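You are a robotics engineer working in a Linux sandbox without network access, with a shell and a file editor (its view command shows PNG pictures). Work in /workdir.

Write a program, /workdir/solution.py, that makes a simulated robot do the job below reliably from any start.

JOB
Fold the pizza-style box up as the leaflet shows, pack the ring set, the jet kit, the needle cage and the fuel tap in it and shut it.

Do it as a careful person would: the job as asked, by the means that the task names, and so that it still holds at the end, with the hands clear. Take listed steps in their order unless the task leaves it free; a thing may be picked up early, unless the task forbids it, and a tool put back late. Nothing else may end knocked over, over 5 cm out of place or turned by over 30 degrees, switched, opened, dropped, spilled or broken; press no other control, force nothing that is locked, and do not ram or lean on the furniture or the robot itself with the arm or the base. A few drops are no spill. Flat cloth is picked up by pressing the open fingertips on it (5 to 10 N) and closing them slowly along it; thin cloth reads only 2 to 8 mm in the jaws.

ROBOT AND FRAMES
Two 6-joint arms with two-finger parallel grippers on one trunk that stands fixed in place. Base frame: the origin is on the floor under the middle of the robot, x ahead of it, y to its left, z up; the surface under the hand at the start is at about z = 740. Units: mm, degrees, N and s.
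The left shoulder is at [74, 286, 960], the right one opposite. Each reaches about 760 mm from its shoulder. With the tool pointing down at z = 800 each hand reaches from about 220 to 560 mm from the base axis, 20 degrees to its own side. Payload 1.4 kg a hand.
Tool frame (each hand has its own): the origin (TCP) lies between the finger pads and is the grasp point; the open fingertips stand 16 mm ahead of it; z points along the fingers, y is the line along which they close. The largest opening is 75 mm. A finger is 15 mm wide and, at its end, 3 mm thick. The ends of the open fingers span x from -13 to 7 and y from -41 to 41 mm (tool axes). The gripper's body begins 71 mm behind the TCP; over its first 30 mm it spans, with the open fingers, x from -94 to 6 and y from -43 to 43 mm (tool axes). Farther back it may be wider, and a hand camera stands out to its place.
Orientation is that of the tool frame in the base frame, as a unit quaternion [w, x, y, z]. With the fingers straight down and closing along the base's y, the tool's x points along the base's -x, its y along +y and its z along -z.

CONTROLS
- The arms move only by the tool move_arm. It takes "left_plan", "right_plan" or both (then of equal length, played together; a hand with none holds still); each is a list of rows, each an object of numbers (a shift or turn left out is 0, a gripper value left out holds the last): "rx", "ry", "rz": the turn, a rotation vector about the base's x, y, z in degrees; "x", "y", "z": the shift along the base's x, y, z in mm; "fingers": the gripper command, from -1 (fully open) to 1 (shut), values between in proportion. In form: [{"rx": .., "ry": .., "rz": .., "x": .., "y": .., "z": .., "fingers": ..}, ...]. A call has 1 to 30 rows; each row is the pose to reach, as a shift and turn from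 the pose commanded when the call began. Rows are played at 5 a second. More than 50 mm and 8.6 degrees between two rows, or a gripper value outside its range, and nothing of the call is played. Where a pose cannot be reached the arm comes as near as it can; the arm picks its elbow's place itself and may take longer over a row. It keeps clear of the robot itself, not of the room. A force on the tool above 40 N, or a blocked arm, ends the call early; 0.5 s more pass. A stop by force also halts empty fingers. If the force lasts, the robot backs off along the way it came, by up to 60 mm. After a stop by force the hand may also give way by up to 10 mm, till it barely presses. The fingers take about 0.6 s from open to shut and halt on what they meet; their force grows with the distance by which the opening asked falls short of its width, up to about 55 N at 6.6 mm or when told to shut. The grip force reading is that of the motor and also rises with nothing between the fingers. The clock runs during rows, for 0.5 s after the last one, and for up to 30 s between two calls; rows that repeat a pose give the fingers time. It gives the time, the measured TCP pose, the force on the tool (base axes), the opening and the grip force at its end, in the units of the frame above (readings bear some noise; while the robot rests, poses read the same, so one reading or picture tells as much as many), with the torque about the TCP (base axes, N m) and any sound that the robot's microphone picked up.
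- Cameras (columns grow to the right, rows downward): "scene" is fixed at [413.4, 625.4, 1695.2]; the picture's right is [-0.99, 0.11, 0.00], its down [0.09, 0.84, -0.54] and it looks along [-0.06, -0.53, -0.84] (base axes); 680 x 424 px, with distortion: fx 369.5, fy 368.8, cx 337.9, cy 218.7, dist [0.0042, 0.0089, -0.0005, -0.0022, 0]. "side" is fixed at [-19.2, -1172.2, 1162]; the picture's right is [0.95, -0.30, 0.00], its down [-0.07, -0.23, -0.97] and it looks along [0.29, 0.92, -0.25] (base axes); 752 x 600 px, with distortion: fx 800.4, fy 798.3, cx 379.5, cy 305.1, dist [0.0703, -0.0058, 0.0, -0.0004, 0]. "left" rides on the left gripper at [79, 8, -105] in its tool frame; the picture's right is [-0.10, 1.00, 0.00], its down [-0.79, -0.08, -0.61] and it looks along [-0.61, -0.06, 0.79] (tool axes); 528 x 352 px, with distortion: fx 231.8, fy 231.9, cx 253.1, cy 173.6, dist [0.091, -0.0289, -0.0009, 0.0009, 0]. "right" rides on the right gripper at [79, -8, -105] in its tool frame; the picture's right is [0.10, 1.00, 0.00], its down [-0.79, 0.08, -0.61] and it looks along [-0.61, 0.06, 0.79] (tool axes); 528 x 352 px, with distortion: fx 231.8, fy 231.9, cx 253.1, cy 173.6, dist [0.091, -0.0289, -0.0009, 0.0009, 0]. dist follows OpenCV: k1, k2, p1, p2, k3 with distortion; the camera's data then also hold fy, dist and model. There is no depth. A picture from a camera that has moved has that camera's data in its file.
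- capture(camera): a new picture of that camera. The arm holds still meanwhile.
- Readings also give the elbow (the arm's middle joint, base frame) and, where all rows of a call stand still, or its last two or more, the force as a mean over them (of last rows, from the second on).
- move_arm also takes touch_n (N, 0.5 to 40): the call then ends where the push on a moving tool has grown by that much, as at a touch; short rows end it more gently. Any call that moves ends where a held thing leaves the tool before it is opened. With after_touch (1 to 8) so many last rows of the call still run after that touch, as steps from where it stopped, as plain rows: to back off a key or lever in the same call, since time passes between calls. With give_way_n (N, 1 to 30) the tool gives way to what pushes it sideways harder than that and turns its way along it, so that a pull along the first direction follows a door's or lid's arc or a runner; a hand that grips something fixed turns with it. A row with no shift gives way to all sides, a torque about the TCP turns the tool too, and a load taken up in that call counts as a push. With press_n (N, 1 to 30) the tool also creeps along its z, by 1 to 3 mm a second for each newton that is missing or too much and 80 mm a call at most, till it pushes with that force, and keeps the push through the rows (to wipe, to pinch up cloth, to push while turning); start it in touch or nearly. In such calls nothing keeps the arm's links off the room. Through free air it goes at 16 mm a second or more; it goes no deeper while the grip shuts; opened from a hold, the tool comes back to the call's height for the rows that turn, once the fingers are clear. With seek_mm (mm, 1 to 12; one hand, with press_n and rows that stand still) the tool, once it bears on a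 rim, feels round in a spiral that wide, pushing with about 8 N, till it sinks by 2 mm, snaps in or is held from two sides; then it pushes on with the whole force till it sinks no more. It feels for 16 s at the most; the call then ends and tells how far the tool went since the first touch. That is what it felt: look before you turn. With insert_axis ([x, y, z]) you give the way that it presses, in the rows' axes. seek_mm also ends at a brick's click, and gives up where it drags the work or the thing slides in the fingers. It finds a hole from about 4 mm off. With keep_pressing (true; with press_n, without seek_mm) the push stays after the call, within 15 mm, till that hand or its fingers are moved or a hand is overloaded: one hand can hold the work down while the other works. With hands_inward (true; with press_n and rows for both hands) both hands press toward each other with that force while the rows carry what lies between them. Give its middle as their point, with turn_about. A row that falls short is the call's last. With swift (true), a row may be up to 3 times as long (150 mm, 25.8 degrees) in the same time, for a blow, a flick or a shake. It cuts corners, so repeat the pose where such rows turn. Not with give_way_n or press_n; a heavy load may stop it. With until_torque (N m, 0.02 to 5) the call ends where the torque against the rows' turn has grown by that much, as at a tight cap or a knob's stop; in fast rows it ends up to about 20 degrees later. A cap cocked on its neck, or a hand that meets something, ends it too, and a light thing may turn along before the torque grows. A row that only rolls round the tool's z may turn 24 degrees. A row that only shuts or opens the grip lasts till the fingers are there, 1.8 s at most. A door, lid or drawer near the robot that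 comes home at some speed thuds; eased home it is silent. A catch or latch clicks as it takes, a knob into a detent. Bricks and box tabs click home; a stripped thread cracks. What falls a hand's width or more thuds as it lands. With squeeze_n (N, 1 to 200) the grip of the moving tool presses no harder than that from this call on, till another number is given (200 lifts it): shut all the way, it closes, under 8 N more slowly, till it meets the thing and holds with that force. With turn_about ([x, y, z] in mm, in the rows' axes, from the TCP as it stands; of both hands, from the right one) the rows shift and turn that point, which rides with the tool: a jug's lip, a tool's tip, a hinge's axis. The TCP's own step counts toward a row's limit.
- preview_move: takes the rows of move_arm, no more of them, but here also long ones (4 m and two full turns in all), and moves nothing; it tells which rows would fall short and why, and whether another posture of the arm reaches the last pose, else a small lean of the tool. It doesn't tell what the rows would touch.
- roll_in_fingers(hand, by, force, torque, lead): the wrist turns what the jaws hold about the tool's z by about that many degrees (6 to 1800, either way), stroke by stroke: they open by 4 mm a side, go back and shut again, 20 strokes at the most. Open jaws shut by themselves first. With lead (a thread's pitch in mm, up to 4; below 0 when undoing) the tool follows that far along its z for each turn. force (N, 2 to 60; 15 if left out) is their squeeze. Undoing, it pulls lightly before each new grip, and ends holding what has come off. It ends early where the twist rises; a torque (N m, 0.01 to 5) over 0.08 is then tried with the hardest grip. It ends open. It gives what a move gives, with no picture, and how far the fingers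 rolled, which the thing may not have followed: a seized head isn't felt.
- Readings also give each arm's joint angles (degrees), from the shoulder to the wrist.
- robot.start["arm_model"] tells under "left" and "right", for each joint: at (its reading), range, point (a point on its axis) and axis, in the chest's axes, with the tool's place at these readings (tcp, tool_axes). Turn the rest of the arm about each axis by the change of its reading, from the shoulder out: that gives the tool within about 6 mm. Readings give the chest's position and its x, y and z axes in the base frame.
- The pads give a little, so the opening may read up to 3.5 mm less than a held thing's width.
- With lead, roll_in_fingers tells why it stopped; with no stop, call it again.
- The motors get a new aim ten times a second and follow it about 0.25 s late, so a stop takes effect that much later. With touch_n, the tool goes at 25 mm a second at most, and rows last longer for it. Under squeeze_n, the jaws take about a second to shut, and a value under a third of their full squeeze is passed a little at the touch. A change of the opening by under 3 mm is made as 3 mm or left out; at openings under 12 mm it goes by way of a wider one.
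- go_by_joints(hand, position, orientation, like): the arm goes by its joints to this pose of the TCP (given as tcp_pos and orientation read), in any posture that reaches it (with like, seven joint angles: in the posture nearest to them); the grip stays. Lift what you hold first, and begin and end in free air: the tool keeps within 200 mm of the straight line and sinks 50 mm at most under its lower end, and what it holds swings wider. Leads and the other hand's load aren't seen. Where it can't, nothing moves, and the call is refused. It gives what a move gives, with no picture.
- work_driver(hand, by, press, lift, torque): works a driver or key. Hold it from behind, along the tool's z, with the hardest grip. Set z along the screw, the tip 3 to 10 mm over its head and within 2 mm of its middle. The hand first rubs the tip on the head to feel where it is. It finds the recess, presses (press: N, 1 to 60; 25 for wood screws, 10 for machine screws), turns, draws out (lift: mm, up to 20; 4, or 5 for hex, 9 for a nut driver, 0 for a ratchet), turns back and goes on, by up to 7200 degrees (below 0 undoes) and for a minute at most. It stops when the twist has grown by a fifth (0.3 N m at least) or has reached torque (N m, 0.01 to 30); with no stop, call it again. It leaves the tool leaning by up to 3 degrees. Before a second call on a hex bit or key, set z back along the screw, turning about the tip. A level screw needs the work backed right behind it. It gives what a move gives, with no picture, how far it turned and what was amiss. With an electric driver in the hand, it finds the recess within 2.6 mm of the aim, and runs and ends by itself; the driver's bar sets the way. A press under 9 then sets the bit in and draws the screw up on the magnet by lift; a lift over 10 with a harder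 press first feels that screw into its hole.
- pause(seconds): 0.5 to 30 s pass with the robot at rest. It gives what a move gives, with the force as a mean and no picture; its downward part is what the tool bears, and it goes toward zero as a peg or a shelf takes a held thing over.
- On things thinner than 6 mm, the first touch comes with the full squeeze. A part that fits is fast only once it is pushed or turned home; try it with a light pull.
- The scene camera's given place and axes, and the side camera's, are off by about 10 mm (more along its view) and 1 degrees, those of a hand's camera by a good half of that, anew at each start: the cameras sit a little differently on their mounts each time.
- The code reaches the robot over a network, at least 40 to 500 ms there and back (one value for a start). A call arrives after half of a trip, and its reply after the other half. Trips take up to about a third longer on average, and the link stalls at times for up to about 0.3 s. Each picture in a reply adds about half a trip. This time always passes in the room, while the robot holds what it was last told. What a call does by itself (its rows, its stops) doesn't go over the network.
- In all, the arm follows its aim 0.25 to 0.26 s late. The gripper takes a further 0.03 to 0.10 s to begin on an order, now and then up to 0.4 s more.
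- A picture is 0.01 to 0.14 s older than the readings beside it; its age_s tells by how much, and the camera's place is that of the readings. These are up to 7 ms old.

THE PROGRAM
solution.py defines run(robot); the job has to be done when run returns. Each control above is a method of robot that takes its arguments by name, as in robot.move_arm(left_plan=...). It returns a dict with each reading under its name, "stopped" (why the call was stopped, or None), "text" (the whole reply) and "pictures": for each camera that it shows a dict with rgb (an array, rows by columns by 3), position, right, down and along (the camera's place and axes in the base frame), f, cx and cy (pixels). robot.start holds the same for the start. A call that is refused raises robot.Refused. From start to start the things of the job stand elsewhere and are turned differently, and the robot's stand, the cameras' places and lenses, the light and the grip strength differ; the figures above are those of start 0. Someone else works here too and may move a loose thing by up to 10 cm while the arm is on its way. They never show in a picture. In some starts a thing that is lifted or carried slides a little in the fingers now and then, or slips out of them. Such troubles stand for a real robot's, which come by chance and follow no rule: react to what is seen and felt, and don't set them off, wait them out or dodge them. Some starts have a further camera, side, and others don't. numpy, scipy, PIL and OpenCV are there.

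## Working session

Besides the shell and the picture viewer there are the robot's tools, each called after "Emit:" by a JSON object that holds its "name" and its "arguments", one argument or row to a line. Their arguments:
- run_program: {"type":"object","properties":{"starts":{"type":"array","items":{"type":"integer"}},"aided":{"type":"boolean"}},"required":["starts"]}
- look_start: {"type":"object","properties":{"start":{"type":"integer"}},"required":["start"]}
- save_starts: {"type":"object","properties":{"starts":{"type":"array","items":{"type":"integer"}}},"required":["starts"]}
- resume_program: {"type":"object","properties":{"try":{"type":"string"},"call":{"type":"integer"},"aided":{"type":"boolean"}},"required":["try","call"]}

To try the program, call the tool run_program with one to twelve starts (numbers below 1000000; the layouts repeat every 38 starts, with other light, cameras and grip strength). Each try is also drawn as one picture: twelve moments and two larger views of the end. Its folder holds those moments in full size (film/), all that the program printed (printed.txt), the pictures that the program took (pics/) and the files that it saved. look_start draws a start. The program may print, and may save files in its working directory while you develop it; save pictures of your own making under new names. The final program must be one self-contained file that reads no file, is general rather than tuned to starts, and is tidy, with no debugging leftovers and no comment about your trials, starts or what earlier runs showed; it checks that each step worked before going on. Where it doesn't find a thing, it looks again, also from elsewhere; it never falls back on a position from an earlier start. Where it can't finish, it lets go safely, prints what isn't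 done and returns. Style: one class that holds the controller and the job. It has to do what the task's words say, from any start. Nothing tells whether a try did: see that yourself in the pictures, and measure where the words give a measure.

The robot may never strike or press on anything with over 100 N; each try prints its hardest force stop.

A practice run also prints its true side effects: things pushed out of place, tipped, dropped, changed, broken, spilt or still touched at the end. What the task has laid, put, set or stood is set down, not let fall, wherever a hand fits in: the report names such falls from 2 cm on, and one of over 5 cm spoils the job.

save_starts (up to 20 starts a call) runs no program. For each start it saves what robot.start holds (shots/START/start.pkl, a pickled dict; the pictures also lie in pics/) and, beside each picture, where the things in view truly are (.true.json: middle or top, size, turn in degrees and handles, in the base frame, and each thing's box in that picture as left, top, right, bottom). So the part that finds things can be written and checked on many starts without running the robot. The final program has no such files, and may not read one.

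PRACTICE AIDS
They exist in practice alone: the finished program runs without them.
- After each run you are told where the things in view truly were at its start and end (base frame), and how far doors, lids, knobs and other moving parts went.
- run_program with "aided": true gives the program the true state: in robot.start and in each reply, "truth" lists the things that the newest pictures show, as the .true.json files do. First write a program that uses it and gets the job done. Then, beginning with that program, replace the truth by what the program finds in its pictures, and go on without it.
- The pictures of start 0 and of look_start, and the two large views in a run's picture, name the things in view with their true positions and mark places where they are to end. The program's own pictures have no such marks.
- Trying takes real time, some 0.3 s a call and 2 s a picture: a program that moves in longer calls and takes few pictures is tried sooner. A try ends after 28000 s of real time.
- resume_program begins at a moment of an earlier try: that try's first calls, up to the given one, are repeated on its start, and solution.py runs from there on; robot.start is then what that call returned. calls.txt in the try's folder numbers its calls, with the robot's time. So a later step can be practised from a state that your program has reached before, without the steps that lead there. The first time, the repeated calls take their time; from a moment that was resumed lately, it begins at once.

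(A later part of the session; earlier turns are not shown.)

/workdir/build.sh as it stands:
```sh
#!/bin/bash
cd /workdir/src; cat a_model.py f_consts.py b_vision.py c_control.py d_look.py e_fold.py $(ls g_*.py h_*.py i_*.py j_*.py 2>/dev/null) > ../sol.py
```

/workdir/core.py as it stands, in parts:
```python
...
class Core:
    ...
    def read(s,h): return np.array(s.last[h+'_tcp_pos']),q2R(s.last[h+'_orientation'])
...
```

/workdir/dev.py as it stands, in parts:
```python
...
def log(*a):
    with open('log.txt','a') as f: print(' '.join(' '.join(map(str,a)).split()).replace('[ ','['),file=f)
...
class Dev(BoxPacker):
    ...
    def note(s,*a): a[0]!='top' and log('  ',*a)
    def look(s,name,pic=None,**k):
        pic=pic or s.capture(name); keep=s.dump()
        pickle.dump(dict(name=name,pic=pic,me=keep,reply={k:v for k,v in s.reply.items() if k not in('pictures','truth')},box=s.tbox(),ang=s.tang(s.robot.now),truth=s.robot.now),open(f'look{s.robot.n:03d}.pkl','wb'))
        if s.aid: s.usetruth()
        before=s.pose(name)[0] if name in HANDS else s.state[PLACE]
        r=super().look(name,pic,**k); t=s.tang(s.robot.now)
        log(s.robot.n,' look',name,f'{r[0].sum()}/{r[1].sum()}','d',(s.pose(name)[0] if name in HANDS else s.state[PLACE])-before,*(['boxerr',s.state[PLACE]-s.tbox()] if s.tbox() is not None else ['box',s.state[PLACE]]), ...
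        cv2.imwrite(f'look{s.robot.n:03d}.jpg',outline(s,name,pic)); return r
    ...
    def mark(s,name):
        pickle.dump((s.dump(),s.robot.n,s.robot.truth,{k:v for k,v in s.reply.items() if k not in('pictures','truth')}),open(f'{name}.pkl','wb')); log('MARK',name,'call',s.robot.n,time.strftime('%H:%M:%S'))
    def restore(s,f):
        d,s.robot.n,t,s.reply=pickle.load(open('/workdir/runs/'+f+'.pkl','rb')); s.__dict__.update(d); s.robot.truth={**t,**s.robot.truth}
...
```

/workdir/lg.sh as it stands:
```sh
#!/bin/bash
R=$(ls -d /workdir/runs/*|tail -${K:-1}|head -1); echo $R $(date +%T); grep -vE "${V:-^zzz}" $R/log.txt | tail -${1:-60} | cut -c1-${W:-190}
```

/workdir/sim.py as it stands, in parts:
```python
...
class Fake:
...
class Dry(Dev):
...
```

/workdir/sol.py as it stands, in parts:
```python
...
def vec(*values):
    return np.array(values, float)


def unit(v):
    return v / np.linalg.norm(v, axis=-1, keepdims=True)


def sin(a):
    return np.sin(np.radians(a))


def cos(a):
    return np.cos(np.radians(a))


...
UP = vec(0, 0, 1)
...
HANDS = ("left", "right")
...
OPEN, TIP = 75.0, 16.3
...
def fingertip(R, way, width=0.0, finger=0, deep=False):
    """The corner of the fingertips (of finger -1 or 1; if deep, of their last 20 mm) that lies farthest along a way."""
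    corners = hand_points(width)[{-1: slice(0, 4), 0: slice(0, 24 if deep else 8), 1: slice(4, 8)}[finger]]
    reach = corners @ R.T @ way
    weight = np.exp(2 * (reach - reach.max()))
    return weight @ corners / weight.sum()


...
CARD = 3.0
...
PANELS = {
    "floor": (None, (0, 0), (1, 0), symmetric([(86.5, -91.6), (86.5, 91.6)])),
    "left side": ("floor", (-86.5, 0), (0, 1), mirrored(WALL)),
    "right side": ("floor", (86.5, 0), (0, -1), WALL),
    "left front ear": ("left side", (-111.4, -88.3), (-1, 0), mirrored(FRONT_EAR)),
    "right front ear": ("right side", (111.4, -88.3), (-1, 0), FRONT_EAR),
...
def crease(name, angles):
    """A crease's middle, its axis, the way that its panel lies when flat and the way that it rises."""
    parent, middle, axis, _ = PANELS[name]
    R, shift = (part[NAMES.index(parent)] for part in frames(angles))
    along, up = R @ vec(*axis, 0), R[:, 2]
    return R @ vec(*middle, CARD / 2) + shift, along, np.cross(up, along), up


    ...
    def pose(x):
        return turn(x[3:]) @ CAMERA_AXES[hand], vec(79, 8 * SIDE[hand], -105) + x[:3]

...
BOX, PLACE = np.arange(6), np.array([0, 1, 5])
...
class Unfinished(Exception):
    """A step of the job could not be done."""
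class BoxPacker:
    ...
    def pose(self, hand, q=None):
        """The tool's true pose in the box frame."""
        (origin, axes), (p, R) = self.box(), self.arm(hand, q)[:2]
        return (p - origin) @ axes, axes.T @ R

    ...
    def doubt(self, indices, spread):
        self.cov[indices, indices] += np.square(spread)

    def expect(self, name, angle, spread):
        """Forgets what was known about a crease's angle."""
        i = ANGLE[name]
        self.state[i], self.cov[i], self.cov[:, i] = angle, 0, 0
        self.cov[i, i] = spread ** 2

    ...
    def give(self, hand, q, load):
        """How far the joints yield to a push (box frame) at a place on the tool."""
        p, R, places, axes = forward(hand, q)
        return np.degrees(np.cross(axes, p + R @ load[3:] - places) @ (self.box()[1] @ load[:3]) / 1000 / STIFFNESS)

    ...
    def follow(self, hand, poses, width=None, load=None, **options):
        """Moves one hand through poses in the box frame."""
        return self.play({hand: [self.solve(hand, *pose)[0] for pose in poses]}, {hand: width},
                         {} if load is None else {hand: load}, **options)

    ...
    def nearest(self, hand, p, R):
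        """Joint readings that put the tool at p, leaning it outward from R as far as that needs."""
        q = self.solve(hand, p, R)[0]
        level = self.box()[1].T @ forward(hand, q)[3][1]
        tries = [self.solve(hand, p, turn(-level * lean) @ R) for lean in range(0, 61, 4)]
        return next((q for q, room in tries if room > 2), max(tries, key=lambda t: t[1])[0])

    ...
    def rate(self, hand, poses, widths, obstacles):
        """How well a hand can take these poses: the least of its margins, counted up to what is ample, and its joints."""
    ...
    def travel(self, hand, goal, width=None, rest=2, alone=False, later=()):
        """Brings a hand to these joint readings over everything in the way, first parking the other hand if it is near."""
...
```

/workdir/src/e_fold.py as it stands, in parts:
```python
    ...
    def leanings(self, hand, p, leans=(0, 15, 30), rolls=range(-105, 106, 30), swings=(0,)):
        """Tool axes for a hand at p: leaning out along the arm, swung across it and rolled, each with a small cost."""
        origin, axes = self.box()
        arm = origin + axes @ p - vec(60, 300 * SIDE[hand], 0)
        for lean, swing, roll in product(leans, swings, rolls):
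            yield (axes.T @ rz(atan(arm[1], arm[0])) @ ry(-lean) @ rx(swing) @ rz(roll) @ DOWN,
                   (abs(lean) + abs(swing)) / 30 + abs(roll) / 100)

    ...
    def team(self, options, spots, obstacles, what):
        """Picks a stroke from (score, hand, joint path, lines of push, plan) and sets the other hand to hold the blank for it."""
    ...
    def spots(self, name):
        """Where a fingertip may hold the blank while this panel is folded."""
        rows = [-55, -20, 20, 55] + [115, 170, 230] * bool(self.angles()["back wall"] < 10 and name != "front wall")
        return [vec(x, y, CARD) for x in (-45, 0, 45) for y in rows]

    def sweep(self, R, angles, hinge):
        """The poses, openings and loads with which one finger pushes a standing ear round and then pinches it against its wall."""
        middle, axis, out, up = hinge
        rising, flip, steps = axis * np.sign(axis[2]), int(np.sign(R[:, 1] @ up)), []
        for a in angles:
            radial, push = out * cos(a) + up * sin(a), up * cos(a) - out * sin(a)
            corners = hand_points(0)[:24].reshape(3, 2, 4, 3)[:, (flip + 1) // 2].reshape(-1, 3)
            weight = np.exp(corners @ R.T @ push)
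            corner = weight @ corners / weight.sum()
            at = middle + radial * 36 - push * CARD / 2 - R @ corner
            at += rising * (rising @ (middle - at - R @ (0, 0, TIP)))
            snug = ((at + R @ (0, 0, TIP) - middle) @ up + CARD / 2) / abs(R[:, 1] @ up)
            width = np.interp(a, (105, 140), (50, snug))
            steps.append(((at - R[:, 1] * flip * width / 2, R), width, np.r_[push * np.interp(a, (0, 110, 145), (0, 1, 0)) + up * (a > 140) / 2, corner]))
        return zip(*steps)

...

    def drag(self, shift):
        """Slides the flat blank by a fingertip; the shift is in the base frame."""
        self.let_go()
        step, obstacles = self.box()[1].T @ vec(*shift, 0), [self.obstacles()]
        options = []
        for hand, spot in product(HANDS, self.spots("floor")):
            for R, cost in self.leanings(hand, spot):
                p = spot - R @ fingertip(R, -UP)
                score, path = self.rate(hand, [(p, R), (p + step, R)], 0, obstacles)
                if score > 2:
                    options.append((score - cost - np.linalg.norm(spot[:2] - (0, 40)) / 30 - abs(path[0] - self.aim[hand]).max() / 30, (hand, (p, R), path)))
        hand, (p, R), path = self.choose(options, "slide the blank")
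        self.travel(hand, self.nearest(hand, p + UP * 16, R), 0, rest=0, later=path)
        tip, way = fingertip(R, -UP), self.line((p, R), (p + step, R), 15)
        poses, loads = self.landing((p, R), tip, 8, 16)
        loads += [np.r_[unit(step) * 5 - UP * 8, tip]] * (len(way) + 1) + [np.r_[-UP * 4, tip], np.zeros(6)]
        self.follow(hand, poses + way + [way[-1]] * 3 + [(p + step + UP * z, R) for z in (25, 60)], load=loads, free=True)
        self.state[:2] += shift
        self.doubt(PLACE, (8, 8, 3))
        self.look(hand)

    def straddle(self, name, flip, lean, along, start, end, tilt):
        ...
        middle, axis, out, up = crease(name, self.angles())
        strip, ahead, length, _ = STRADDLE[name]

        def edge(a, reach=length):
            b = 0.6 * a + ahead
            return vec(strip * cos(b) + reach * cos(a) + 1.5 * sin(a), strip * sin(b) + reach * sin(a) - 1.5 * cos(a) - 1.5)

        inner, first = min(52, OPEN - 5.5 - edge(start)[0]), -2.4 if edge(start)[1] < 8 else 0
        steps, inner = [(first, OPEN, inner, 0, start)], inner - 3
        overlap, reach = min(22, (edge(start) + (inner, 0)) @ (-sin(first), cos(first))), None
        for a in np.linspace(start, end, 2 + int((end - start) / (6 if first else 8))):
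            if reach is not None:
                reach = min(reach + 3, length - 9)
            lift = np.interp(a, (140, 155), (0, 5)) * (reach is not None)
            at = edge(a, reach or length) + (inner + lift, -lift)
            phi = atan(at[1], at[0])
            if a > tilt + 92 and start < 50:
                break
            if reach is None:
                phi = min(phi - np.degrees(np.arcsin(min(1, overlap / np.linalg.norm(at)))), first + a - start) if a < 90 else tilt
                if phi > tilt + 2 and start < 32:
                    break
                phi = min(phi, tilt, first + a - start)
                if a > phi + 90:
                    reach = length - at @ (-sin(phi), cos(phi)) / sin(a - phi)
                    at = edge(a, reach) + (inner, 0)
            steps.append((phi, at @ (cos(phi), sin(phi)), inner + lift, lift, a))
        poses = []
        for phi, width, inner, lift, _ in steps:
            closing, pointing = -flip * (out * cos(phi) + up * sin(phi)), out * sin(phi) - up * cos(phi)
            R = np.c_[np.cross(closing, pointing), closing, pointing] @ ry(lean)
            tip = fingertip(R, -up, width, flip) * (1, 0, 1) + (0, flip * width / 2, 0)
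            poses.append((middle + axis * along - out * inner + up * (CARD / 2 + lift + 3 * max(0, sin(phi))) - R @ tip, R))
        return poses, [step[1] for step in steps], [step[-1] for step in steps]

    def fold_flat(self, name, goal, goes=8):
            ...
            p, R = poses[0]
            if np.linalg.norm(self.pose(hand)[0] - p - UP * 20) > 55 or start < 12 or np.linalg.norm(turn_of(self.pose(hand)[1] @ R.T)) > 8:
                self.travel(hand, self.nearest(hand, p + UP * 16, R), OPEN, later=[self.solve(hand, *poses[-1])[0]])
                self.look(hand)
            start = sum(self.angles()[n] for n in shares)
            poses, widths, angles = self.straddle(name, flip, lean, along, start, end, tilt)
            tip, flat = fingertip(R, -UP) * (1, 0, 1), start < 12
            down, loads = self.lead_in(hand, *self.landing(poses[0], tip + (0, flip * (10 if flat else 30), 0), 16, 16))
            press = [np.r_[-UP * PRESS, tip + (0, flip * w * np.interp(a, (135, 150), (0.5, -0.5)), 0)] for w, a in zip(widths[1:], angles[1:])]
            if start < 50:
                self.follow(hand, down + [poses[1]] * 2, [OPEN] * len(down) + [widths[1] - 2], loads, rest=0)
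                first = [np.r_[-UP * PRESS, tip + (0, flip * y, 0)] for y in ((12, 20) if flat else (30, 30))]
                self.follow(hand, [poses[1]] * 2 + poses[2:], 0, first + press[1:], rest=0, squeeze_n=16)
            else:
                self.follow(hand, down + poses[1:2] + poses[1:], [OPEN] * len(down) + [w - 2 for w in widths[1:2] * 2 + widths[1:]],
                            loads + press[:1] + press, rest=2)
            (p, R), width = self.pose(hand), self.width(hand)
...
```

```bash
cd /workdir; K=2 V="strokes|look" ./lg.sh 50;  V="strokes|look" ./lg.sh 50
```

```text
/workdir/runs/032_start7 08:53:09
start 08:46:19
choose x 1 29.7 right [47. 115. 20.] 0 67 155
52 156s travel l:[41 121 33] e[-5.6 5.7 -3 ] a[1 1 0] F[1 -2 1] w0/42 | 423 -7 10
53 159s team l:[44 117 16] e[-2.3 2.6 -4.2] a[1 0 0] F[1 1 17] w0/43 | 423 -7 10
54 163s travel r:[-75 -39 96] e[-2.4 0.9 -0.6] a[0 0 0] F[-7 -4 1] w0/40 | 423 -7 10
56 165s run r:[-70 -40 57] e[1.9 -0.3 0.8] a[0 0 0] F[1 0 2] w0/38 | 423 -7 10
57 168s run r:[-106 -45 53] e[-6.9 -5.4 -1.3] a[-1 2 -1] F[7 2 -1] w0/39 | 423 -7 10 LS=55
58 171s run r:[-70 -41 57] e[2 -1 0.9] a[0 0 0] F[-8 -3 1] w0/39 | 423 -7 10 LS=61
59 173s run r:[-112 -45 49] e[-6.6 -5.4 -1.7] a[0 2 -1] F[8 3 -1] w0/39 | 423 -7 10 LS=46
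60 176s run r:[-70 -42 58] e[2 -1.5 1.4] a[0 0 0] F[-8 -4 1] w0/39 | 423 -7 10 LS=61
61 178s run r:[-117 -45 45] e[-6.1 -5.2 -0.9] a[0 1 -1] F[7 3 -1] w0/38 | 423 -7 10 LS=38
62 181s run r:[-71 -42 57] e[1.4 -1.9 1 ] a[0 0 0] F[-8 -4 1] w0/39 | 423 -7 10 LS=60
63 184s run r:[-123 -43 38] e[-5.9 -3.2 0 ] a[0 2 -1] F[1 -2 4] w0/39 | 423 -7 10 LS=26
64 186s run r:[-69 -41 58] e[2.7 -1.5 1.8] a[0 0 0] F[-7 -4 1] w0/39 | 423 -7 10 LS=52
/workdir/runs/033_start7 08:53:09
start 08:50:53
choose reach the wall top 2 8.2 right 1 -20 0 40
88 275s let_go l:[-46 167 42] e[-1.7 -1.7 -1.9] a[-1 0 0] F[-1 -1 -3] w0/39 | 404 -11 12
89 279s travel r:[-2 -162 31] e[-1.6 -0.5 -4.2] a[0 0 0] F[-1 1 3] w75/0 | 404 -11 12
91 283s fold_flat r:[-8 -163 13] e[-7.7 -2.4 -6.3] a[0 1 0] F[0 -2 22] w66/8 | 404 -13 12
92 286s fold_flat r:[-8 -142 23] e[-7.7 -2.7 -14.5] a[-1 0 -1] F[0 -1 20] w38/0 | 404 -13 12 RFE=88 WT=9
93 290s fold_flat r:[-2 -163 44] e[-2.3 -3.6 -3.1] a[-1 0 0] F[8 2 -3] w75/0 | 404 -13 12
choose reach the wall top 2 13.0 right 1 -20 0 40
95 292s travel r:[-2 -162 31] e[-2.1 -0.9 -3.3] a[0 0 0] F[0 0 3] w75/0 | 404 -13 12
97 296s fold_flat r:[-5 -163 13] e[-4.9 -3.3 -5.4] a[0 2 0] F[-3 -1 20] w65/6 | 405 -16 12
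98 299s fold_flat r:[-7 -146 25] e[-7 -8.1 -11.7] a[-1 1 -1] F[-2 -5 22] w47/11 | 406 -14 11 WT=37 IW=20
99 302s fold_flat r:[-2 -160 48] e[-2.5 -2.2 -3.1] a[-1 0 0] F[7 2 -2] w75/0 | 405 -14 11 WT=11 IW=4
choose reach the wall top 2 13.5 right 1 -20 0 40
101 307s fold_flat r:[-6 -158 14] e[-6 0.3 -6.2] a[0 1 0] F[-4 -2 21] w66/6 | 405 -14 11
102 310s fold_flat r:[-8 -144 23] e[-8.1 -6.3 -13.3] a[0 1 -1] F[-1 -3 22] w48/10 | 405 -14 11 WT=36 IW=23
103 313s fold_flat r:[-2 -161 48] e[-2.4 -2.8 -2.8] a[-1 0 0] F[7 2 -2] w75/0 | 404 -13 11 WT=13 IW=6
MARK top call 104 08:51:46
choose reach the front wall with both hands 9 37.8 right [1. 115. 19.] 72 3
105 317s travel l:[0 115 36] e[-0.7 0.5 0.8] a[-1 0 0] F[-5 4 1] w0/39 | 404 -13 11 RS=76
106 320s team l:[-3 117 17] e[-3.2 2 -1.9] a[0 0 0] F[1 0 17] w0/40 | 404 -13 11
right (1, 0, 0)
107 324s travel r:[-4 -220 33] e[-5.1 -3 -4.4] a[0 1 0] F[-2 1 2] w0/44 | 404 -13 11
109 326s roll_front r:[-4 -192 16] e[-4.5 0.6 -3.2] a[0 1 0] F[8 -5 -5] w0/44 | 404 -13 11 WT=16 IW=8
111 328s roll_front r:[-1 -168 62] e[-1.4 -6.6 -3.3] a[-1 0 -1] F[6 -8 -2] w12/0 | 404 -13 11 t3 FW=19 WT=31 IW=15 BW=2
113 331s roll_front r:[-2 -97 69] e[-2.8 -3 -3.8] a[0 1 0] F[8 -5 -1] w44/0 | 404 -13 11 LFE=106 RFE=105 FW=94 WT=28 IW=13 BW=0
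115 333s roll_front r:[-2 -85 62] e[-2.6 -1.1 2 ] a[0 1 0] F[0 -4 3] w42/1 | 404 -13 11 LS=75 LFE=125 RFE=128 FW=97 WT=51 IW=18
117 335s roll_front r:[-2 -77 67] e[-2.8 4.3 19 ] a[3 1 0] F[-3 -5 17] w31/1 | 404 -13 11 LFE=127
119 337s roll_front r:[-1 -73 68] e[-2.1 12.3 28.8] a[5 0 0] F[0 0 19] w6/2 | 405 -13 11 LFE=135 RFE=137 FW=99 WT=58 IW=11
121 339s roll_front r:[-1 -71 68] e[-1.8 14.7 28.4] a[5 0 0] F[-5 -1 24] w0/44 | 405 -13 11 RFE=136 WT=61
123 342s roll_front r:[1 -91 110] e[0 -5.8 0.9] a[-1 0 0] F[-1 -1 -3] w30/0 | 405 -13 11 LFE=86 RFE=92 FW=78 WT=36 IW=8
MARK front call 124 08:52:33
```

```bash
cd /workdir
python3 - <<'E'
s=open('src/e_fold.py').read()
a=s.index("    def sweep(self"); b=s.index("    def drag(self")
s=s[:a]+'''    def sweep(self, name, R, along, angles):
        """The poses and loads with which shut fingertips push a side wall over and press it down."""
        (middle, axis, out, up), poses, loads = crease(name, self.angles()), [], []
        for a in angles:
            radial, push = out * cos(a) + up * sin(a), up * cos(a) - out * sin(a)
            corner = fingertip(R, push - up)
            poses.append((middle + axis * along + radial * 40 - push * (CARD / 2 + 3 * (a < 120)) - R @ corner, R))
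            way = unit(push - up * np.interp(a, (100, 150), (0, 2)))
            loads.append(np.r_[way * np.interp(a, (70, 128, 140, 165), (0, 3.5, 8, 22)), corner])
        return poses, loads

    def flatten(self, name, goal=88, goes=3):
        """Presses a raised side wall down onto the floor, so that it springs back upright."""
        for _ in range(goes):
            start = self.angles()[name]
            picks, options = (start - 25, 90, 130, 168), []
            obstacles = [self.obstacles({name: max(a, start)}, [name]) for a in picks]
            for hand, along in product(HANDS, (-55, -25, 0, 25, 55)):
                for R, cost in self.leanings(hand, crease(name, {})[0], (0, 12, 24), swings=(-12, 0, 12)):
                    poses, loads = self.sweep(name, R, along, picks)
                    score, path = self.rate(hand, poses, 0, obstacles)
                    if score > 0:
                        path.append(path[-1] + self.give(hand, path[-1], loads[-1]))
                        away = min(abs(path[0] - self.aim[hand]).max(), 60)
                        options.append((score - 2 * cost - abs(along) / 40 - away / 20, hand, path, [(poses[2][0], loads[2][:3])], (R, along)))
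            hand, (R, along) = self.team(options, self.spots(name), obstacles[:1] + obstacles[-1:], f"reach the {name} with both hands")
            self.note(hand, along, R.round(2).T)
            self.travel(hand, self.nearest(hand, self.sweep(name, R, along, picks)[0][0][0] + UP * 30, R), 0)
            self.look(hand)
            start = self.angles()[name]
            poses, loads = self.sweep(name, R, along, [*np.linspace(start - 25, 128, 7), *range(134, 171, 5)])
            self.follow(hand, [(poses[0][0] + UP * z, R) for z in (28, 14, 0)] + poses, load=[np.zeros(6)] * 3 + loads, rest=2)
            poses, loads = self.sweep(name, R, along, (160, 145, 130, 112, 94, 76, 66))
            self.follow(hand, poses + [(poses[-1][0] + UP * z, R) for z in (25, 55)], load=[load / 2 for load in loads[:4]] + [np.zeros(6)], free=True)
            self.doubt(PLACE, (3, 3, 1.5))
            self.expect(name, goal, 10)
            self.look(hand)
            if self.angles()[name] > goal - 2:
                return
        raise Unfinished(f"crease the {name}")

    def ear_grip(self, name, flip, wall, a):
        """The pose that holds an ear by its faces, for this angle of its wall and of the ear."""
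        middle, axis, out, up = crease(name, {PANELS[name][0]: wall})
        rising, closing = axis * np.sign(axis[2]), flip * (up * cos(a) - out * sin(a))
        return middle + (out * cos(a) + up * sin(a)) * 42 + rising * 18, np.c_[np.cross(rising, closing), closing, -rising]

    def turn_ear(self, name, goes=3):
        """Grips an ear, turns it in well past its place, and brings it back to stand square."""
        wall = PANELS[name][0]
        for _ in range(goes):
            lean, start = self.angles()[wall], self.angles()[name]
            picks, options = np.linspace(start, 160, 7), []
            obstacles = [self.obstacles({name: a, wall: 90}, [name, wall]) for a in picks]
            for hand, flip in product(HANDS, (-1, 1)):
                score, path = self.rate(hand, [self.ear_grip(name, flip, 88, a) for a in picks], 3, obstacles)
                if score > 0 and abs(np.diff(path, axis=0)).max() < 60:
                    options.append((score - min(abs(path[0] - self.aim[hand]).max(), 60) / 20, hand, path, [(np.zeros(3), np.zeros(3))], flip))
            hand, flip = self.team(options, self.spots(name), obstacles[-1:], f"reach the {name} with both hands")
            p, R = self.ear_grip(name, flip, lean, start)
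            self.travel(hand, self.nearest(hand, p + UP * 32, R), 30)
            self.look(hand)
            lean, start = self.angles()[wall], self.angles()[name]
            p, R = self.ear_grip(name, flip, lean, start)
            self.follow(hand, [(p - R[:, 2] * z, R) for z in (24, 12, 0, 0, 0, 0)], [30] * 4 + [0])
            angles = [*np.arange(start, 155, 8), 160, 160, *range(152, 85, -8), 86]
            walls = np.interp(range(len(angles)), (0, 3, len(angles) - 4, len(angles) - 1), (lean, 87, 87, 92))
            self.follow(hand, [self.ear_grip(name, flip, *pair) for pair in zip(walls, angles)])
            p, R = self.pose(hand)
            self.follow(hand, [(p + UP * z, R) for z in (0, 0, 15, 35, 55)], 20, free=True)
            self.doubt(PLACE, (3, 3, 1))
            self.expect(name, 86, 10)
            self.expect(wall, 88, 5)
            self.look(hand)
            if abs(self.angles()[name] - 86) < 8:
                return
        raise Unfinished(f"turn in the {name}")

'''+s[b:]
s=s.replace('''            if reach is not None:
                reach = min(reach + 3, length - 9)
            lift = np.interp(a, (140, 155), (0, 5)) * (reach is not None)
            at = edge(a, reach or length) + (inner + lift, -lift)''','''            at = edge(a, reach or length) + (inner, 0)''')
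s=s.replace("steps, inner = [(first, OPEN, inner, 0, start)], inner - 3","steps, inner = [(first, OPEN, inner, start)], inner - 3")
s=s.replace("steps.append((phi, at @ (cos(phi), sin(phi)), inner + lift, lift, a))","steps.append((phi, at @ (cos(phi), sin(phi)), inner, a))")
s=s.replace("for phi, width, inner, lift, _ in steps:","for phi, width, inner, _ in steps:")
s=s.replace("up * (CARD / 2 + lift + 3 * max(0, sin(phi))) - R @ tip","up * (CARD / 2 + 3 * max(0, sin(phi))) - R @ tip")
s=s.replace("flip * w * np.interp(a, (135, 150), (0.5, -0.5)), 0)] for w, a in zip(widths[1:], angles[1:])]","flip * w / 2, 0)] for w in widths[1:]]")
open('src/e_fold.py','w').write(s)
E
./build.sh
cat > solution.py <<'E'
import sys; sys.path.insert(0,'/workdir')
from dev import *
def run(robot):
    s=Dev(robot); s.restore('028_start7/ls')
    for n in ('left','right'):
        try: s.flatten(n+' side',88,2)
        except Unfinished as e: log('UNF',e)
    s.mark('iron')
    s.turn_ear('right front ear'); s.turn_ear('left front ear'); s.mark('ears')
E
python3 sim.py 7 2>&1 | tail -60 | cut -c1-170
```

```text
start 08:55:14
strokes [309, 314]
choose reach the left side with both hands 66 32.1 right [44. 173. 19.] 65 277
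4 travel left 14 [44. 174. 35.] [11. 51. 82. 50. 72. 6.] room 22 gap 284 clr 22
6 team left 10 [44. 174. 19.] [11. 52. 82. 48. 72. 6.] room 24 gap 505 clr 15
right 0 [[-0.9 -0.3 0. ] [-0.3 0.9 -0. ] [-0. -0. -1. ]]
10 travel right 11 [-120. 1. 76.] [46. 36. 94. 46. 87. 16.] room 30 gap 115 clr 9
15 flatten right 18 [-53. -0. 26.] [41. 53. 76. 48. 87. 11.] room 21 gap 65 clr -4
17 flatten right 9 [-113. 1. 107.] [45. 35. 89. 53. 87. 16.] room 21 gap 67 clr -4
strokes [156, 137]
choose reach the right side with both hands 81 33.9 right 79 281
right 0 [[-0.9 0.4 -0.3] [0.3 0.9 0.3] [0.4 0.2 -0.9]]
20 travel right 8 [115. -2. 75.] [29. 60. 53. 40. 85. 40.] room 9 gap 76 clr 13
25 flatten right 18 [47. -1. 27.] [32. 49. 87. 18. 86. 43.] room 10 gap 79 clr -4
28 flatten right 9 [106. -1. 108.] [29. 56. 54. 44. 85. 41.] room 10 gap 80 clr -4
MARK iron
strokes [0, 0]
 14.728976011276245
Traceback (most recent call last):
  File "/workdir/sim.py", line 26, in <module>
    try: solution.run(Fake(int(sys.argv[1])))
         ~~~~~~~~~~~~^^^^^^^^^^^^^^^^^^^^^^^^
  File "/workdir/solution.py", line 9, in run
    s.turn_ear('right front ear'); s.turn_ear('left front ear'); s.mark('ears')
    ~~~~~~~~~~^^^^^^^^^^^^^^^^^^^
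  File "/workdir/sol.py", line 823, in turn_ear
    hand, flip = self.team(options, self.spots(name), obstacles[-1:], f"reach the {name} with both hands")
                 ~~~~~~~~~^^^^^^^^^^^^^^^^^^^^^^^^^^^^^^^^^^^^^^^^^^^^^^^^^^^^^^^^^^^^^^^^^^^^^^^^^^^^^^^^
  File "/workdir/dev.py", line 57, in team
    log('  strokes',[sum(o[1]==h for o in options) for h in HANDS]); return super().team(options,*a)
                                                                            ~~~~~~~~~~~~^^^^^^^^^^^^
  File "/workdir/sol.py", line 738, in team
    hand, pose, plan, *_ = self.choose(pairs, what)
                           ~~~~~~~~~~~^^^^^^^^^^^^^
  File "/workdir/dev.py", line 55, in choose
    o=super().choose(options,what); log('  choose',what,len(options),round(max(x[0] for x in options),1),*[np.round(x[0]) if isinstance(x,tuple) and np.ndim(x[0])==1 else
  File "/workdir/sol.py", line 691, in choose
    raise Unfinished(what)
sol.Unfinished: reach the right front ear with both hands
```

```bash
cd /workdir; cat > t_reach.py <<'E'
from sim import *
import os; os.chdir('/tmp')
s=Dry(Fake(7)); s.leaflet=None
for n in('left side','right side'): s.expect(n,90,1)
def ear(name):
    picks=np.linspace(-10,160,7); wall=PANELS[name][0]
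    ob=[s.obstacles({name:a},[name,wall]) for a in picks]; out=''
    best=(-99,'')
    for hand,flip in product(HANDS,(-1,1)):
        sc,path=s.rate(hand,[s.ear_grip(name,flip,88,a) for a in picks],3,ob)
        if sc>0 and abs(np.diff(path,axis=0)).max()<60: out+=hand[0]+str(int(min(sc,9)))
    return out
for yaw in(-15,0,15):
  print('yaw',yaw)
  for y in (120,60,0,-60):
    row=[]
    for name in('left front ear','right front ear','left back ear','right back ear'):
      r=[]
      for x in (330,360,390,420,450):
        s.state[PLACE]=x,y,yaw; r.append(ear(name).ljust(4,'.'))
      row.append(' '.join(r))
    print(f'{y:4d}',' | '.join(row))
E
python3 t_reach.py
```

```text
yaw -15
 120 .... .... l9.. l9.. l9.. | .... .... .... .... .... | l9.. l9.. l9.. l9.. l9.. | l9.. l9.. l9.. l9.. ....
  60 .... .... l9.. l9.. l9.. | .... .... .... r1.. .... | l9.. l9.. l9.. l9.. l9.. | l9.. l9.. l9.. l6.. ....
   0 .... .... l9.. .... .... | r2.. r5.. r8.. r9.. r9.. | l6.. l9.. l9.. l9.. l9.. | l9.. l9.. l7.. .... ....
 -60 .... .... .... .... .... | r9.. r9.. r9.. r9.. r9.. | .... .... .... l3.. l6.. | l9.. l4.. .... .... ....
yaw 0
 120 .... l9.. l9.. l9.. l9.. | r5.. r1.. .... .... .... | .... l9.. l9.. l9.. l9.. | l9.. l9.. l9.. l9.. l9..
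  60 .... .... l4.. l8.. .... | r9.. r9.. r8.. .... .... | .... .... .... l1.. l4.. | l9.. l9.. l9.. l9.. l6..
   0 .... .... .... .... .... | r9.. r9.. r9.. r9.. .... | .... .... .... .... .... | l9.. l9.. l9.. l9.. ....
 -60 .... .... .... r1.. r4.. | r9.. r9.. r9.. r9.. r6.. | .... .... r4.. r8.. .... | l9.. l9.. l8.. .... ....
yaw 15
 120 .... .... .... .... .... | .... .... .... .... .... | .... .... .... .... .... | l9.. l9.. l9.. l9.. l9..
  60 .... .... .... r3.. r6.. | r9.. r4.. .... .... .... | .... .... .... .... .... | l9.. l9.. l9.. l9.. l9..
   0 r6.. r9.. r9.. r9.. r9.. | r9.. r9.. r7.. .... .... | .... .... r9.. .... .... | l2.. l5.. l8.. l9.. l9..
 -60 r9.. r9.. r9.. r9.. r9.. | r9.. r9.. r9.. r6.. .... | .... .... r9.. r9.. r9.. | .... .... .... l1.. ....
```

```bash
cd /workdir; cat > solution.py <<'E'
import sys; sys.path.insert(0,'/workdir')
from dev import *
def run(robot):
    s=Dev(robot); s.restore('028_start7/ls')
    s.drag(vec(385,-30)-s.state[:2]); s.mark('dragged')
    for n in ('left','right'):
        try: s.flatten(n+' side',88,2)
        except Unfinished as e: log('UNF',e)
    s.mark('iron')
    s.turn_ear('right front ear'); s.turn_ear('left front ear'); s.mark('ears')
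E
python3 sim.py 7 2>&1 | tail -22 | cut -c1-170
```

```text
24 flatten right 9 [-113. 1. 107.] [47. 26. 103. 48. 87. 16.] room 30 gap 75 clr -4
strokes [210, 235]
choose reach the right side with both hands 90 34.7 right 73 280
right 0 [[-0.9 -0.1 -0.4] [-0.2 1. 0.1] [0.4 0.2 -0.9]]
26 travel right 7 [115. -2. 75.] [31. 49. 72. 32. 86. 12.] room 19 gap 80 clr 15
31 flatten right 18 [46. 0. 27.] [35. 42. 99. 13. 87. 16.] room 19 gap 73 clr -3
34 flatten right 9 [106. -2. 108.] [32. 45. 72. 36. 86. 13.] room 19 gap 74 clr -2
MARK iron
strokes [0, 1]
choose reach the right front ear with both hands 1 37.0 right 1 99 0
38 travel right 13 [90. -129. 76.] [25. 53. 65. 61. 87. -78.] room 15 gap 111 clr 12
40 turn_ear right 6 [90. -129. 44.] [25. 55. 68. 56. 87. -78.] room 16 gap 154 clr -3
47 turn_ear right 32 [43. -90. 42.] [25. 51. 76. 48. 88. 11.] room 15 gap 99 clr -6
49 turn_ear right 5 [42. -89. 97.] [25. 47. 71. 57. 88. 11.] room 19 gap 153 clr 12
strokes [0, 1]
choose reach the left front ear with both hands 1 37.0 right 1 101 0
53 travel right 14 [-89. -130. 76.] [17. 11. 133. 31. 87. 98.] room 20 gap 169 clr 12
55 turn_ear right 6 [-89. -130. 44.] [17. 17. 135. 23. 87. 98.] room 20 gap 183 clr -3
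63 turn_ear right 32 [-44. -90. 42.] [27. 38. 101. 40. 87. 21.] room 20 gap 101 clr -3
65 turn_ear right 5 [-44. -89. 97.] [27. 32. 97. 50. 87. 21.] room 32 gap 172 clr 29
MARK ears
 18.061638832092285
```

Emit:
{"name": "resume_program", "arguments": {
  "try": "028_start7",
  "call": 51,
  "aided": true
}}

```text
start 7: the program crashed; ended at 238 s after 25 calls; force stops 1, the hardest at 40 N; side effects: po box lid is still touched; picture: runs/034_start7/film.png
truly, at the start (base frame, mm): pizza-style box middle [380.0, 66.0, 741.0], turned 10.0 degrees; ring set middle [274.0, -379.0, 749.0], turned 7.0 degrees; pizza-style box inside top [379.0, 67.0, 743.0], turned 10.0 degrees; jet kit middle [302.0, -273.0, 750.0], turned 102.0 degrees; needle cage middle [389.0, -245.0, 750.0], turned -100.0 degrees; fuel tap middle [463.0, -367.0, 750.0], turned -101.0 degrees; pizza-style box left side middle [270.0, 47.0, 741.0], turned to 0.0 degrees (shut 90.0, open 0.0); pizza-style box left front ear middle [289.0, -69.0, 741.0], turned to -0.0 degrees (shut 90.0, open 0.0); pizza-style box front wall middle [399.0, -49.0, 741.0], turned to -0.0 degrees (shut 90.0, open 0.0); pizza-style box wall top middle [403.0, -77.0, 741.0], turned to -0.0 degrees (shut 90.0, open 0.0); pizza-style box inner wall middle [408.0, -104.0, 741.0], turned to 0.0 degrees (shut 90.0, open 0.0); pizza-style box left back ear middle [251.0, 161.0, 741.0], turned to 0.0 degrees (shut 90.0, open 0.0); pizza-style box back wall middle [360.0, 180.0, 741.0], turned to -0.0 degrees (shut 90.0, open 0.0); pizza-style box right side middle [489.0, 84.0, 741.0], turned to 0.0 degrees (shut 90.0, open 0.0); pizza-style box right front ear middle [508.0, -32.0, 741.0],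 turned to -0.0 degrees (shut 90.0, open 0.0); pizza-style box right back ear middle [470.0, 198.0, 741.0], turned to 0.0 degrees (shut 90.0, open 0.0)
truly, at the end (base frame, mm): pizza-style box middle [264.0, 16.0, 742.0], turned -25.0 degrees; ring set middle [274.0, -379.0, 749.0], turned 7.0 degrees; pizza-style box inside top [265.0, 17.0, 743.0], turned -25.0 degrees; jet kit middle [302.0, -273.0, 750.0], turned 102.0 degrees; needle cage middle [388.0, -252.0, 750.0], turned -85.0 degrees; fuel tap middle [463.0, -367.0, 750.0], turned -101.0 degrees; pizza-style box right lid wing middle [454.0, 182.0, 742.0], turned to 0.4 degrees (shut 90.0, open 0.0); pizza-style box right back ear middle [398.0, 81.0, 765.0], turned to -3.1 degrees (shut 90.0, open 0.0); pizza-style box lid middle [361.0, 222.0, 741.0], turned to 0.0 degrees (shut 90.0, open 0.0); pizza-style box back wall middle [314.0, 121.0, 741.0], turned to -0.0 degrees (shut 90.0, open 0.0); pizza-style box right side middle [348.0, -23.0, 765.0], turned to 76.3 degrees (shut 90.0, open 0.0); pizza-style box lid flap middle [406.0, 318.0, 742.0], turned to 0.2 degrees (shut 90.0, open 0.0); pizza-style box left back ear middle [232.0, 159.0, 766.0], turned to -0.8 degrees (shut 90.0, open 0.0); pizza-style box left lid wing middle [271.0, 267.0, 742.0], turned to 0.2 degrees (shut 90.0, open 0.0); pizza-style box right front ear middle [299.0, -130.0, 765.0], turned to -2.9 degrees (shut 90.0, open 0.0); pizza-style box left side middle [183.0, 54.0, 766.0], turned to 81.9 degrees (shut 90.0, open 0.0)
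truly, parts that move: pizza-style box left side turns from 90 (shut) to 0 (open) degrees: 0 at the start, 0 to 142 on the way, 81.9 at the end; pizza-style box left front ear turns from 90 (shut) to 0 (open) degrees: -0 at the start, -11.5 to -0 on the way, -0.8 at the end; pizza-style box front wall turns from 90 (shut) to 0 (open) degrees: -0 at the start, -0 to 0.8 on the way, 0.2 at the end; pizza-style box wall top turns from 90 (shut) to 0 (open) degrees: -0 at the start, -0 to -0 on the way, 0 at the end; pizza-style box inner wall turns from 90 (shut) to 0 (open) degrees: 0 at the start, 0 to 0 on the way, 0 at the end; pizza-style box left back ear turns from 90 (shut) to 0 (open) degrees: 0 at the start, -11.7 to 0 on the way, -0.8 at the end; pizza-style box back wall turns from 90 (shut) to 0 (open) degrees: -0 at the start, -0.1 to 0.2 on the way, -0 at the end; pizza-style box right side turns from 90 (shut) to 0 (open) degrees: 0 at the start, 0 to 111.8 on the way, 76.3 at the end
Traceback (most recent call last):
  File "solution.py", line 10, in run
    s.turn_ear('right front ear'); s.turn_ear('left front ear'); s.mark('ears')
    ~~~~~~~~~~^^^^^^^^^^^^^^^^^^^
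  File "/workdir/sol.py", line 823, in turn_ear
    hand, flip = self.team(options, self.spots(name), obstacles[-1:], f"reach the {name} with both hands")
                 ~~~~~~~~~^^^^^^^^^^^^^^^^^^^^^^^^^^^^^^^^^^^^^^^^^^^^^^^^^^^^^^^^^^^^^^^^^^^^^^^^^^^^^^^^
  File "/workdir/dev.py", line 57, in team
    log('  strokes',[sum(o[1]==h for o in options) for h in HANDS]); return super().team(options,*a)
                                                                            ~~~~~~~~~~~~^^^^^^^^^^^^
  File "/workdir/sol.py", line 738, in team
    hand, pose, plan, *_ = self.choose(pairs, what)
                           ~~~~~~~~~~~^^^^^^^^^^^^^
  File "/workdir/dev.py", line 55, in choose
    o=super().choose(options,what); log('  choose',what,len(options),round(max(x[0] for x in options),1),*[np.round(x[0]) if isinstance(x,tuple) and np.ndim(x[0])==1 else round(x) if isinstance(x,float) else x for x in o if isinstance(x,(str,float,int)) or isinstance(x,tuple) and np.ndim(x[0])==1]); return o
  File "/workdir/sol.py", line 691, in choose
    raise Unfinished(what)
sol.Unfinished: reach the right front ear with both hands
```

```bash
cd /workdir; V="strokes|look" ./lg.sh 50
```

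```text
/workdir/runs/034_start7 09:00:03
start 08:56:53
choose slide the blank 464 10.2 left [0. 54. 19.]
52 155s travel l:[-1 59 34] e[-0.9 4.3 -0.9] a[1 0 0] F[1 -2 1] w0/42 | 423 -7 10
53 159s drag l:[-43 34 84] e[-2 -4.8 4.3] a[-1 0 0] F[0 1 -3] w0/43 | 385 -28 8
MARK dragged call 54 08:57:05
choose reach the left side with both hands 61 32.1 right [44. 173. 19.] 63 277
55 170s travel l:[43 179 34] e[-1.1 6.7 -1.7] a[1 2 1] F[1 0 1] w0/43 | 385 -28 8
56 173s team l:[46 175 15] e[1.3 2 -4.7] a[1 0 0] F[2 1 18] w0/42 | 385 -28 8
right 0 [[-0.9 -0.4 0. ] [-0.4 0.9 -0. ] [-0. -0. -1. ]]
57 177s travel r:[-121 4 76] e[-1 3.6 -0.4] a[0 0 0] F[1 0 3] w0/39 | 385 -28 8
59 182s flatten r:[-92 -23 12] e[-40.2 -22.2 -14.5] a[-5 9 1] F[-12 0 21] w0/39 | 385 -28 8 LS=142 LFE=-10 LBE=-10
60 185s flatten r:[-109 -2 110] e[2.6 -2.4 2.3] a[0 -1 -1] F[-1 -3 -4] w0/39 | 387 -29 8 LS=81 LFE=-1 LBE=-1
choose reach the left side with both hands 61 37.2 right 64 278
right 0 [[-0.9 -0.4 0. ] [-0.4 0.9 -0. ] [-0. -0. -1. ]]
62 194s travel r:[-122 -5 75] e[-4.8 -5 -3.6] a[0 1 0] F[-1 -3 3] w0/39 | 387 -29 8
64 200s flatten r:[-78 -7 23] e[-26.7 -6.4 -3.8] a[-2 7 1] F[-6 2 24] w0/39 | 387 -29 8 LS=142 LFE=-12 LBE=-12
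65 203s flatten r:[-107 3 113] e[5.4 2.6 5.8] a[1 -1 0] F[0 -2 -3] w0/39 | 388 -29 9 LS=83 LFE=-1 LBE=-1
UNF crease the left side
choose reach the right side with both hands 89 34.7 right 67 282
right 0 [[-0.9 -0.1 -0.4] [-0.2 1. 0.1] [0.4 0.2 -0.9]]
67 212s travel r:[117 -6 72] e[1.1 -3 -4.2] a[0 1 1] F[-3 0 2] w0/39 | 388 -29 9
69 216s flatten r:[46 -17 18] e[0.8 -1.1 0.6] a[0 0 0] F[0 0 1] w0/0 | 345 -19 -4 RS=112 ['stopped in row 17 (right hand): the force on the tool passed its limit at 40 N (the readings are fr
70 220s flatten r:[107 -3 111] e[0.6 -0.4 3 ] a[0 0 0] F[-1 0 -3] w0/0 | 331 -15 -8 RS=76
choose reach the right side with both hands 83 36.6 right 70 284
right 0 [[-0.8 -0.5 -0.2] [-0.5 0.9 0.1] [0.1 0.1 -1. ]]
72 229s travel r:[115 -5 68] e[-4.4 -3.5 -8.9] a[-1 1 0] F[1 0 2] w0/0 | 331 -15 -8
74 234s flatten r:[28 -27 12] e[-22.2 -27.7 -15.3] a[-7 5 0] F[4 2 27] w0/0 | 264 16 -25 RS=82
75 237s flatten r:[114 1 113] e[2.9 2.8 5.1] a[1 -1 0] F[-3 -1 -3] w0/0 | 264 16 -25 RS=76
UNF crease the right side
MARK iron call 76 08:59:32
```

```bash
cd /workdir; grep -nE "S=1[2-7][0-9]" runs/01[5-9]*/log.txt runs/02[0-8]*/log.txt | cut -c1-210 | head -40
```

```text
runs/015_start7/log.txt:60:71 tilt45 l:[-75.8 -0.8 19.9] e[-2. -0.8 5.6] a[0.6 -1.8 -0.5] F[-11.4 3.7 11.4] w3.1/21.3 | 450.0 79.0 741.0 11.0 0 LS=130 RBE=1  ['stops so far: 2, the hardest at 40 N']
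runs/018_start7/log.txt:29:56 104s run r:[-66 -31 50] e[14.5 -1.5 -2.5] a[0 -3 0] F[-9 -5 3] w0 | 396 73 12 LS=126
runs/018_start7/log.txt:31:57 106s run r:[-62 -31 46] e[13.4 -2.5 -4.3] a[0 -3 0] F[-10 -5 5] w0 | 396 73 12 LS=135
runs/018_start7/log.txt:33:58 107s run r:[-61 -31 44] e[10 -2.8 -3.8] a[-1 -3 0] F[-12 -5 7] w0 | 396 73 12 LS=139 LFE=-7 LBE=-7
runs/018_start7/log.txt:35:59 108s run r:[-58 -31 41] e[7.6 -3.4 -2.9] a[-1 -2 0] F[-13 -4 11] w0 | 396 73 12 LS=143 LFE=-17 LBE=-17
runs/018_start7/log.txt:37:60 110s run r:[-57 -31 38] e[4.7 -3.5 -1.4] a[-1 -1 0] F[-11 -3 14] w0 | 396 73 12 LS=147 LFE=-28 LBE=-28
runs/018_start7/log.txt:39:61 111s run r:[-56 -31 34] e[2.3 -2.9 -0.6] a[-2 -1 0] F[-10 -2 17] w0 | 396 73 12 LS=153 LFE=-48 LBE=-48
runs/018_start7/log.txt:41:62 113s run r:[-55 -30 28] e[0.1 -2.3 -1.4] a[-2 -1 0] F[-6 0 22] w0 | 396 73 12 LS=161 LFE=-77 LBE=-77
runs/018_start7/log.txt:46:65 116s run r:[-56 -28 38] e[10.4 -0.4 -6 ] a[-1 -2 1] F[1 4 1] w0 | 396 73 12 LS=157 LFE=-68 LBE=-68
runs/018_start7/log.txt:48:66 118s run r:[-61 -27 48] e[14.6 1.4 -2.6] a[0 -3 1] F[5 4 -1] w0 | 396 73 12 LS=142 LFE=-41 LBE=-41
runs/018_start7/log.txt:50:67 119s run r:[-73 -28 55] e[13.6 3 1.7] a[1 -3 0] F[5 2 -2] w0 | 396 73 12 LS=122
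runs/019_start7/log.txt:26:92 169s lift_edge l:[-88 199 18] e[-0.1 -2.9 0.9] a[-1 0 1] F[-4 11 34] w63 | 358 68 18 LS=150 LFE=-44 LBE=-34
runs/019_start7/log.txt:27:93 172s lift_edge l:[-54 194 27] e[17.7 -7.4 -5.5] a[-5 -1 -1] F[1 9 30] w40 | 367 60 16 LS=128 LFE=-41 LBE=-18
runs/026_start3/log.txt:31:20 54s fold l:[69 5 35] e[7.1 -1.8 0.2] a[-1 -2 0] F[7 -1 9] w0/43 | 383 0 17 RS=136 RFE=-3 RBE=-3
runs/027_start3/log.txt:28:19 53s fold_flat l:[52 27 25] e[1.1 0.4 0.6] a[0 0 0] F[1 -1 3] w19/2 | 358 -6 18 RS=132 ['stopped in row 28 (left hand): the held thing left the tool; the commanded pose is now the m
runs/027_start3/log.txt:32:22 63s fold_flat l:[39 0 21] e[0.9 0.7 -4.5] a[0 -3 2] F[-2 -1 25] w23/5 | 357 -5 18 RS=145 RFE=-22 RBE=-22
runs/027_start3/log.txt:36:25 74s fold_flat l:[38 0 19] e[-0.5 0.4 -5.7] a[0 -3 2] F[-3 0 23] w24/6 | 356 -5 18 RS=146 RFE=-26 RBE=-26
runs/027_start7/log.txt:28:19 58s fold_flat l:[56 34 11] e[-3.5 4.3 -11.9] a[0 0 1] F[3 -2 27] w14/0 | 356 14 8 RS=126
runs/027_start7/log.txt:32:22 69s fold_flat l:[44 0 16] e[1.8 0.7 -7.9] a[0 -3 2] F[-2 0 24] w20/5 | 354 15 8 RS=141 RFE=-14 RBE=-14
runs/027_start7/log.txt:36:25 81s fold_flat l:[40 2 17] e[2 2.7 -7.7] a[0 -3 2] F[0 2 23] w22/5 | 349 15 7 RS=142 RFE=-17 RBE=-16
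runs/028_start3/log.txt:30:21 56s fold_flat l:[52 64 13] e[-5.5 4.7 -11.6] a[0 1 2] F[1 -1 27] w16/8 | 380 -2 17 RS=136 RFE=-2 RBE=-2
runs/028_start3/log.txt:34:24 68s fold_flat l:[45 26 25] e[-0.9 -1 0.6] a[0 0 0] F[1 -1 1] w22/2 | 377 -2 17 RS=137 RFE=-10 RBE=-10 ['stopped in row 27 (left hand): the held thing left the tool; the commanded p
runs/028_start3/log.txt:59:43 116s fold_flat l:[-57 30 19] e[-0.3 2.8 -7 ] a[-1 0 -2] F[-3 2 27] w17/8 | 415 0 20 LS=138 LFE=-6 LBE=-6
runs/028_start3/log.txt:67:49 134s fold_flat l:[-51 38 28] e[0.9 0.7 -0.5] a[0 0 0] F[-7 8 3] w23/2 | 416 1 20 LS=132 ['stopped in row 28 (left hand): the force on the tool passed its limit at 40 N (the reading
runs/028_start3/log.txt:71:52 145s fold_flat l:[-49 33 28] e[0.9 0.7 -0.5] a[0 0 0] F[-6 5 3] w24/2 | 417 1 20 LS=133 ['stopped in row 27 (left hand): the force on the tool passed its limit at 40 N (the reading
runs/028_start7/log.txt:30:21 60s fold_flat l:[53 62 13] e[-6.1 3.1 -11.1] a[0 0 1] F[2 -2 25] w13/7 | 372 10 10 RS=137 RFE=-3 RBE=-3
runs/028_start7/log.txt:34:24 72s fold_flat l:[45 26 24] e[-0.8 -1.1 0.6] a[0 0 0] F[1 -1 3] w22/2 | 368 10 10 RS=137 RFE=-8 RBE=-8 ['stopped in row 27 (left hand): the held thing left the tool; the commanded p
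runs/028_start7/log.txt:57:41 121s fold_flat l:[-63 28 19] e[-0.8 0.8 -6.5] a[0 0 -2] F[-5 2 29] w14/5 | 424 -7 10 LS=130
runs/028_start7/log.txt:63:46 135s fold_flat l:[-51 36 18] e[-10 6.1 -7.4] a[0 3 -1] F[6 -3 24] w21/3 | 423 -7 10 LS=139 LFE=-10 LBE=-10
runs/028_start7/log.txt:67:49 146s fold_flat l:[-46 36 19] e[-8.1 6.3 -7.6] a[0 3 -1] F[7 -3 25] w24/4 | 423 -7 10 LS=141 LFE=-12 LBE=-12
```

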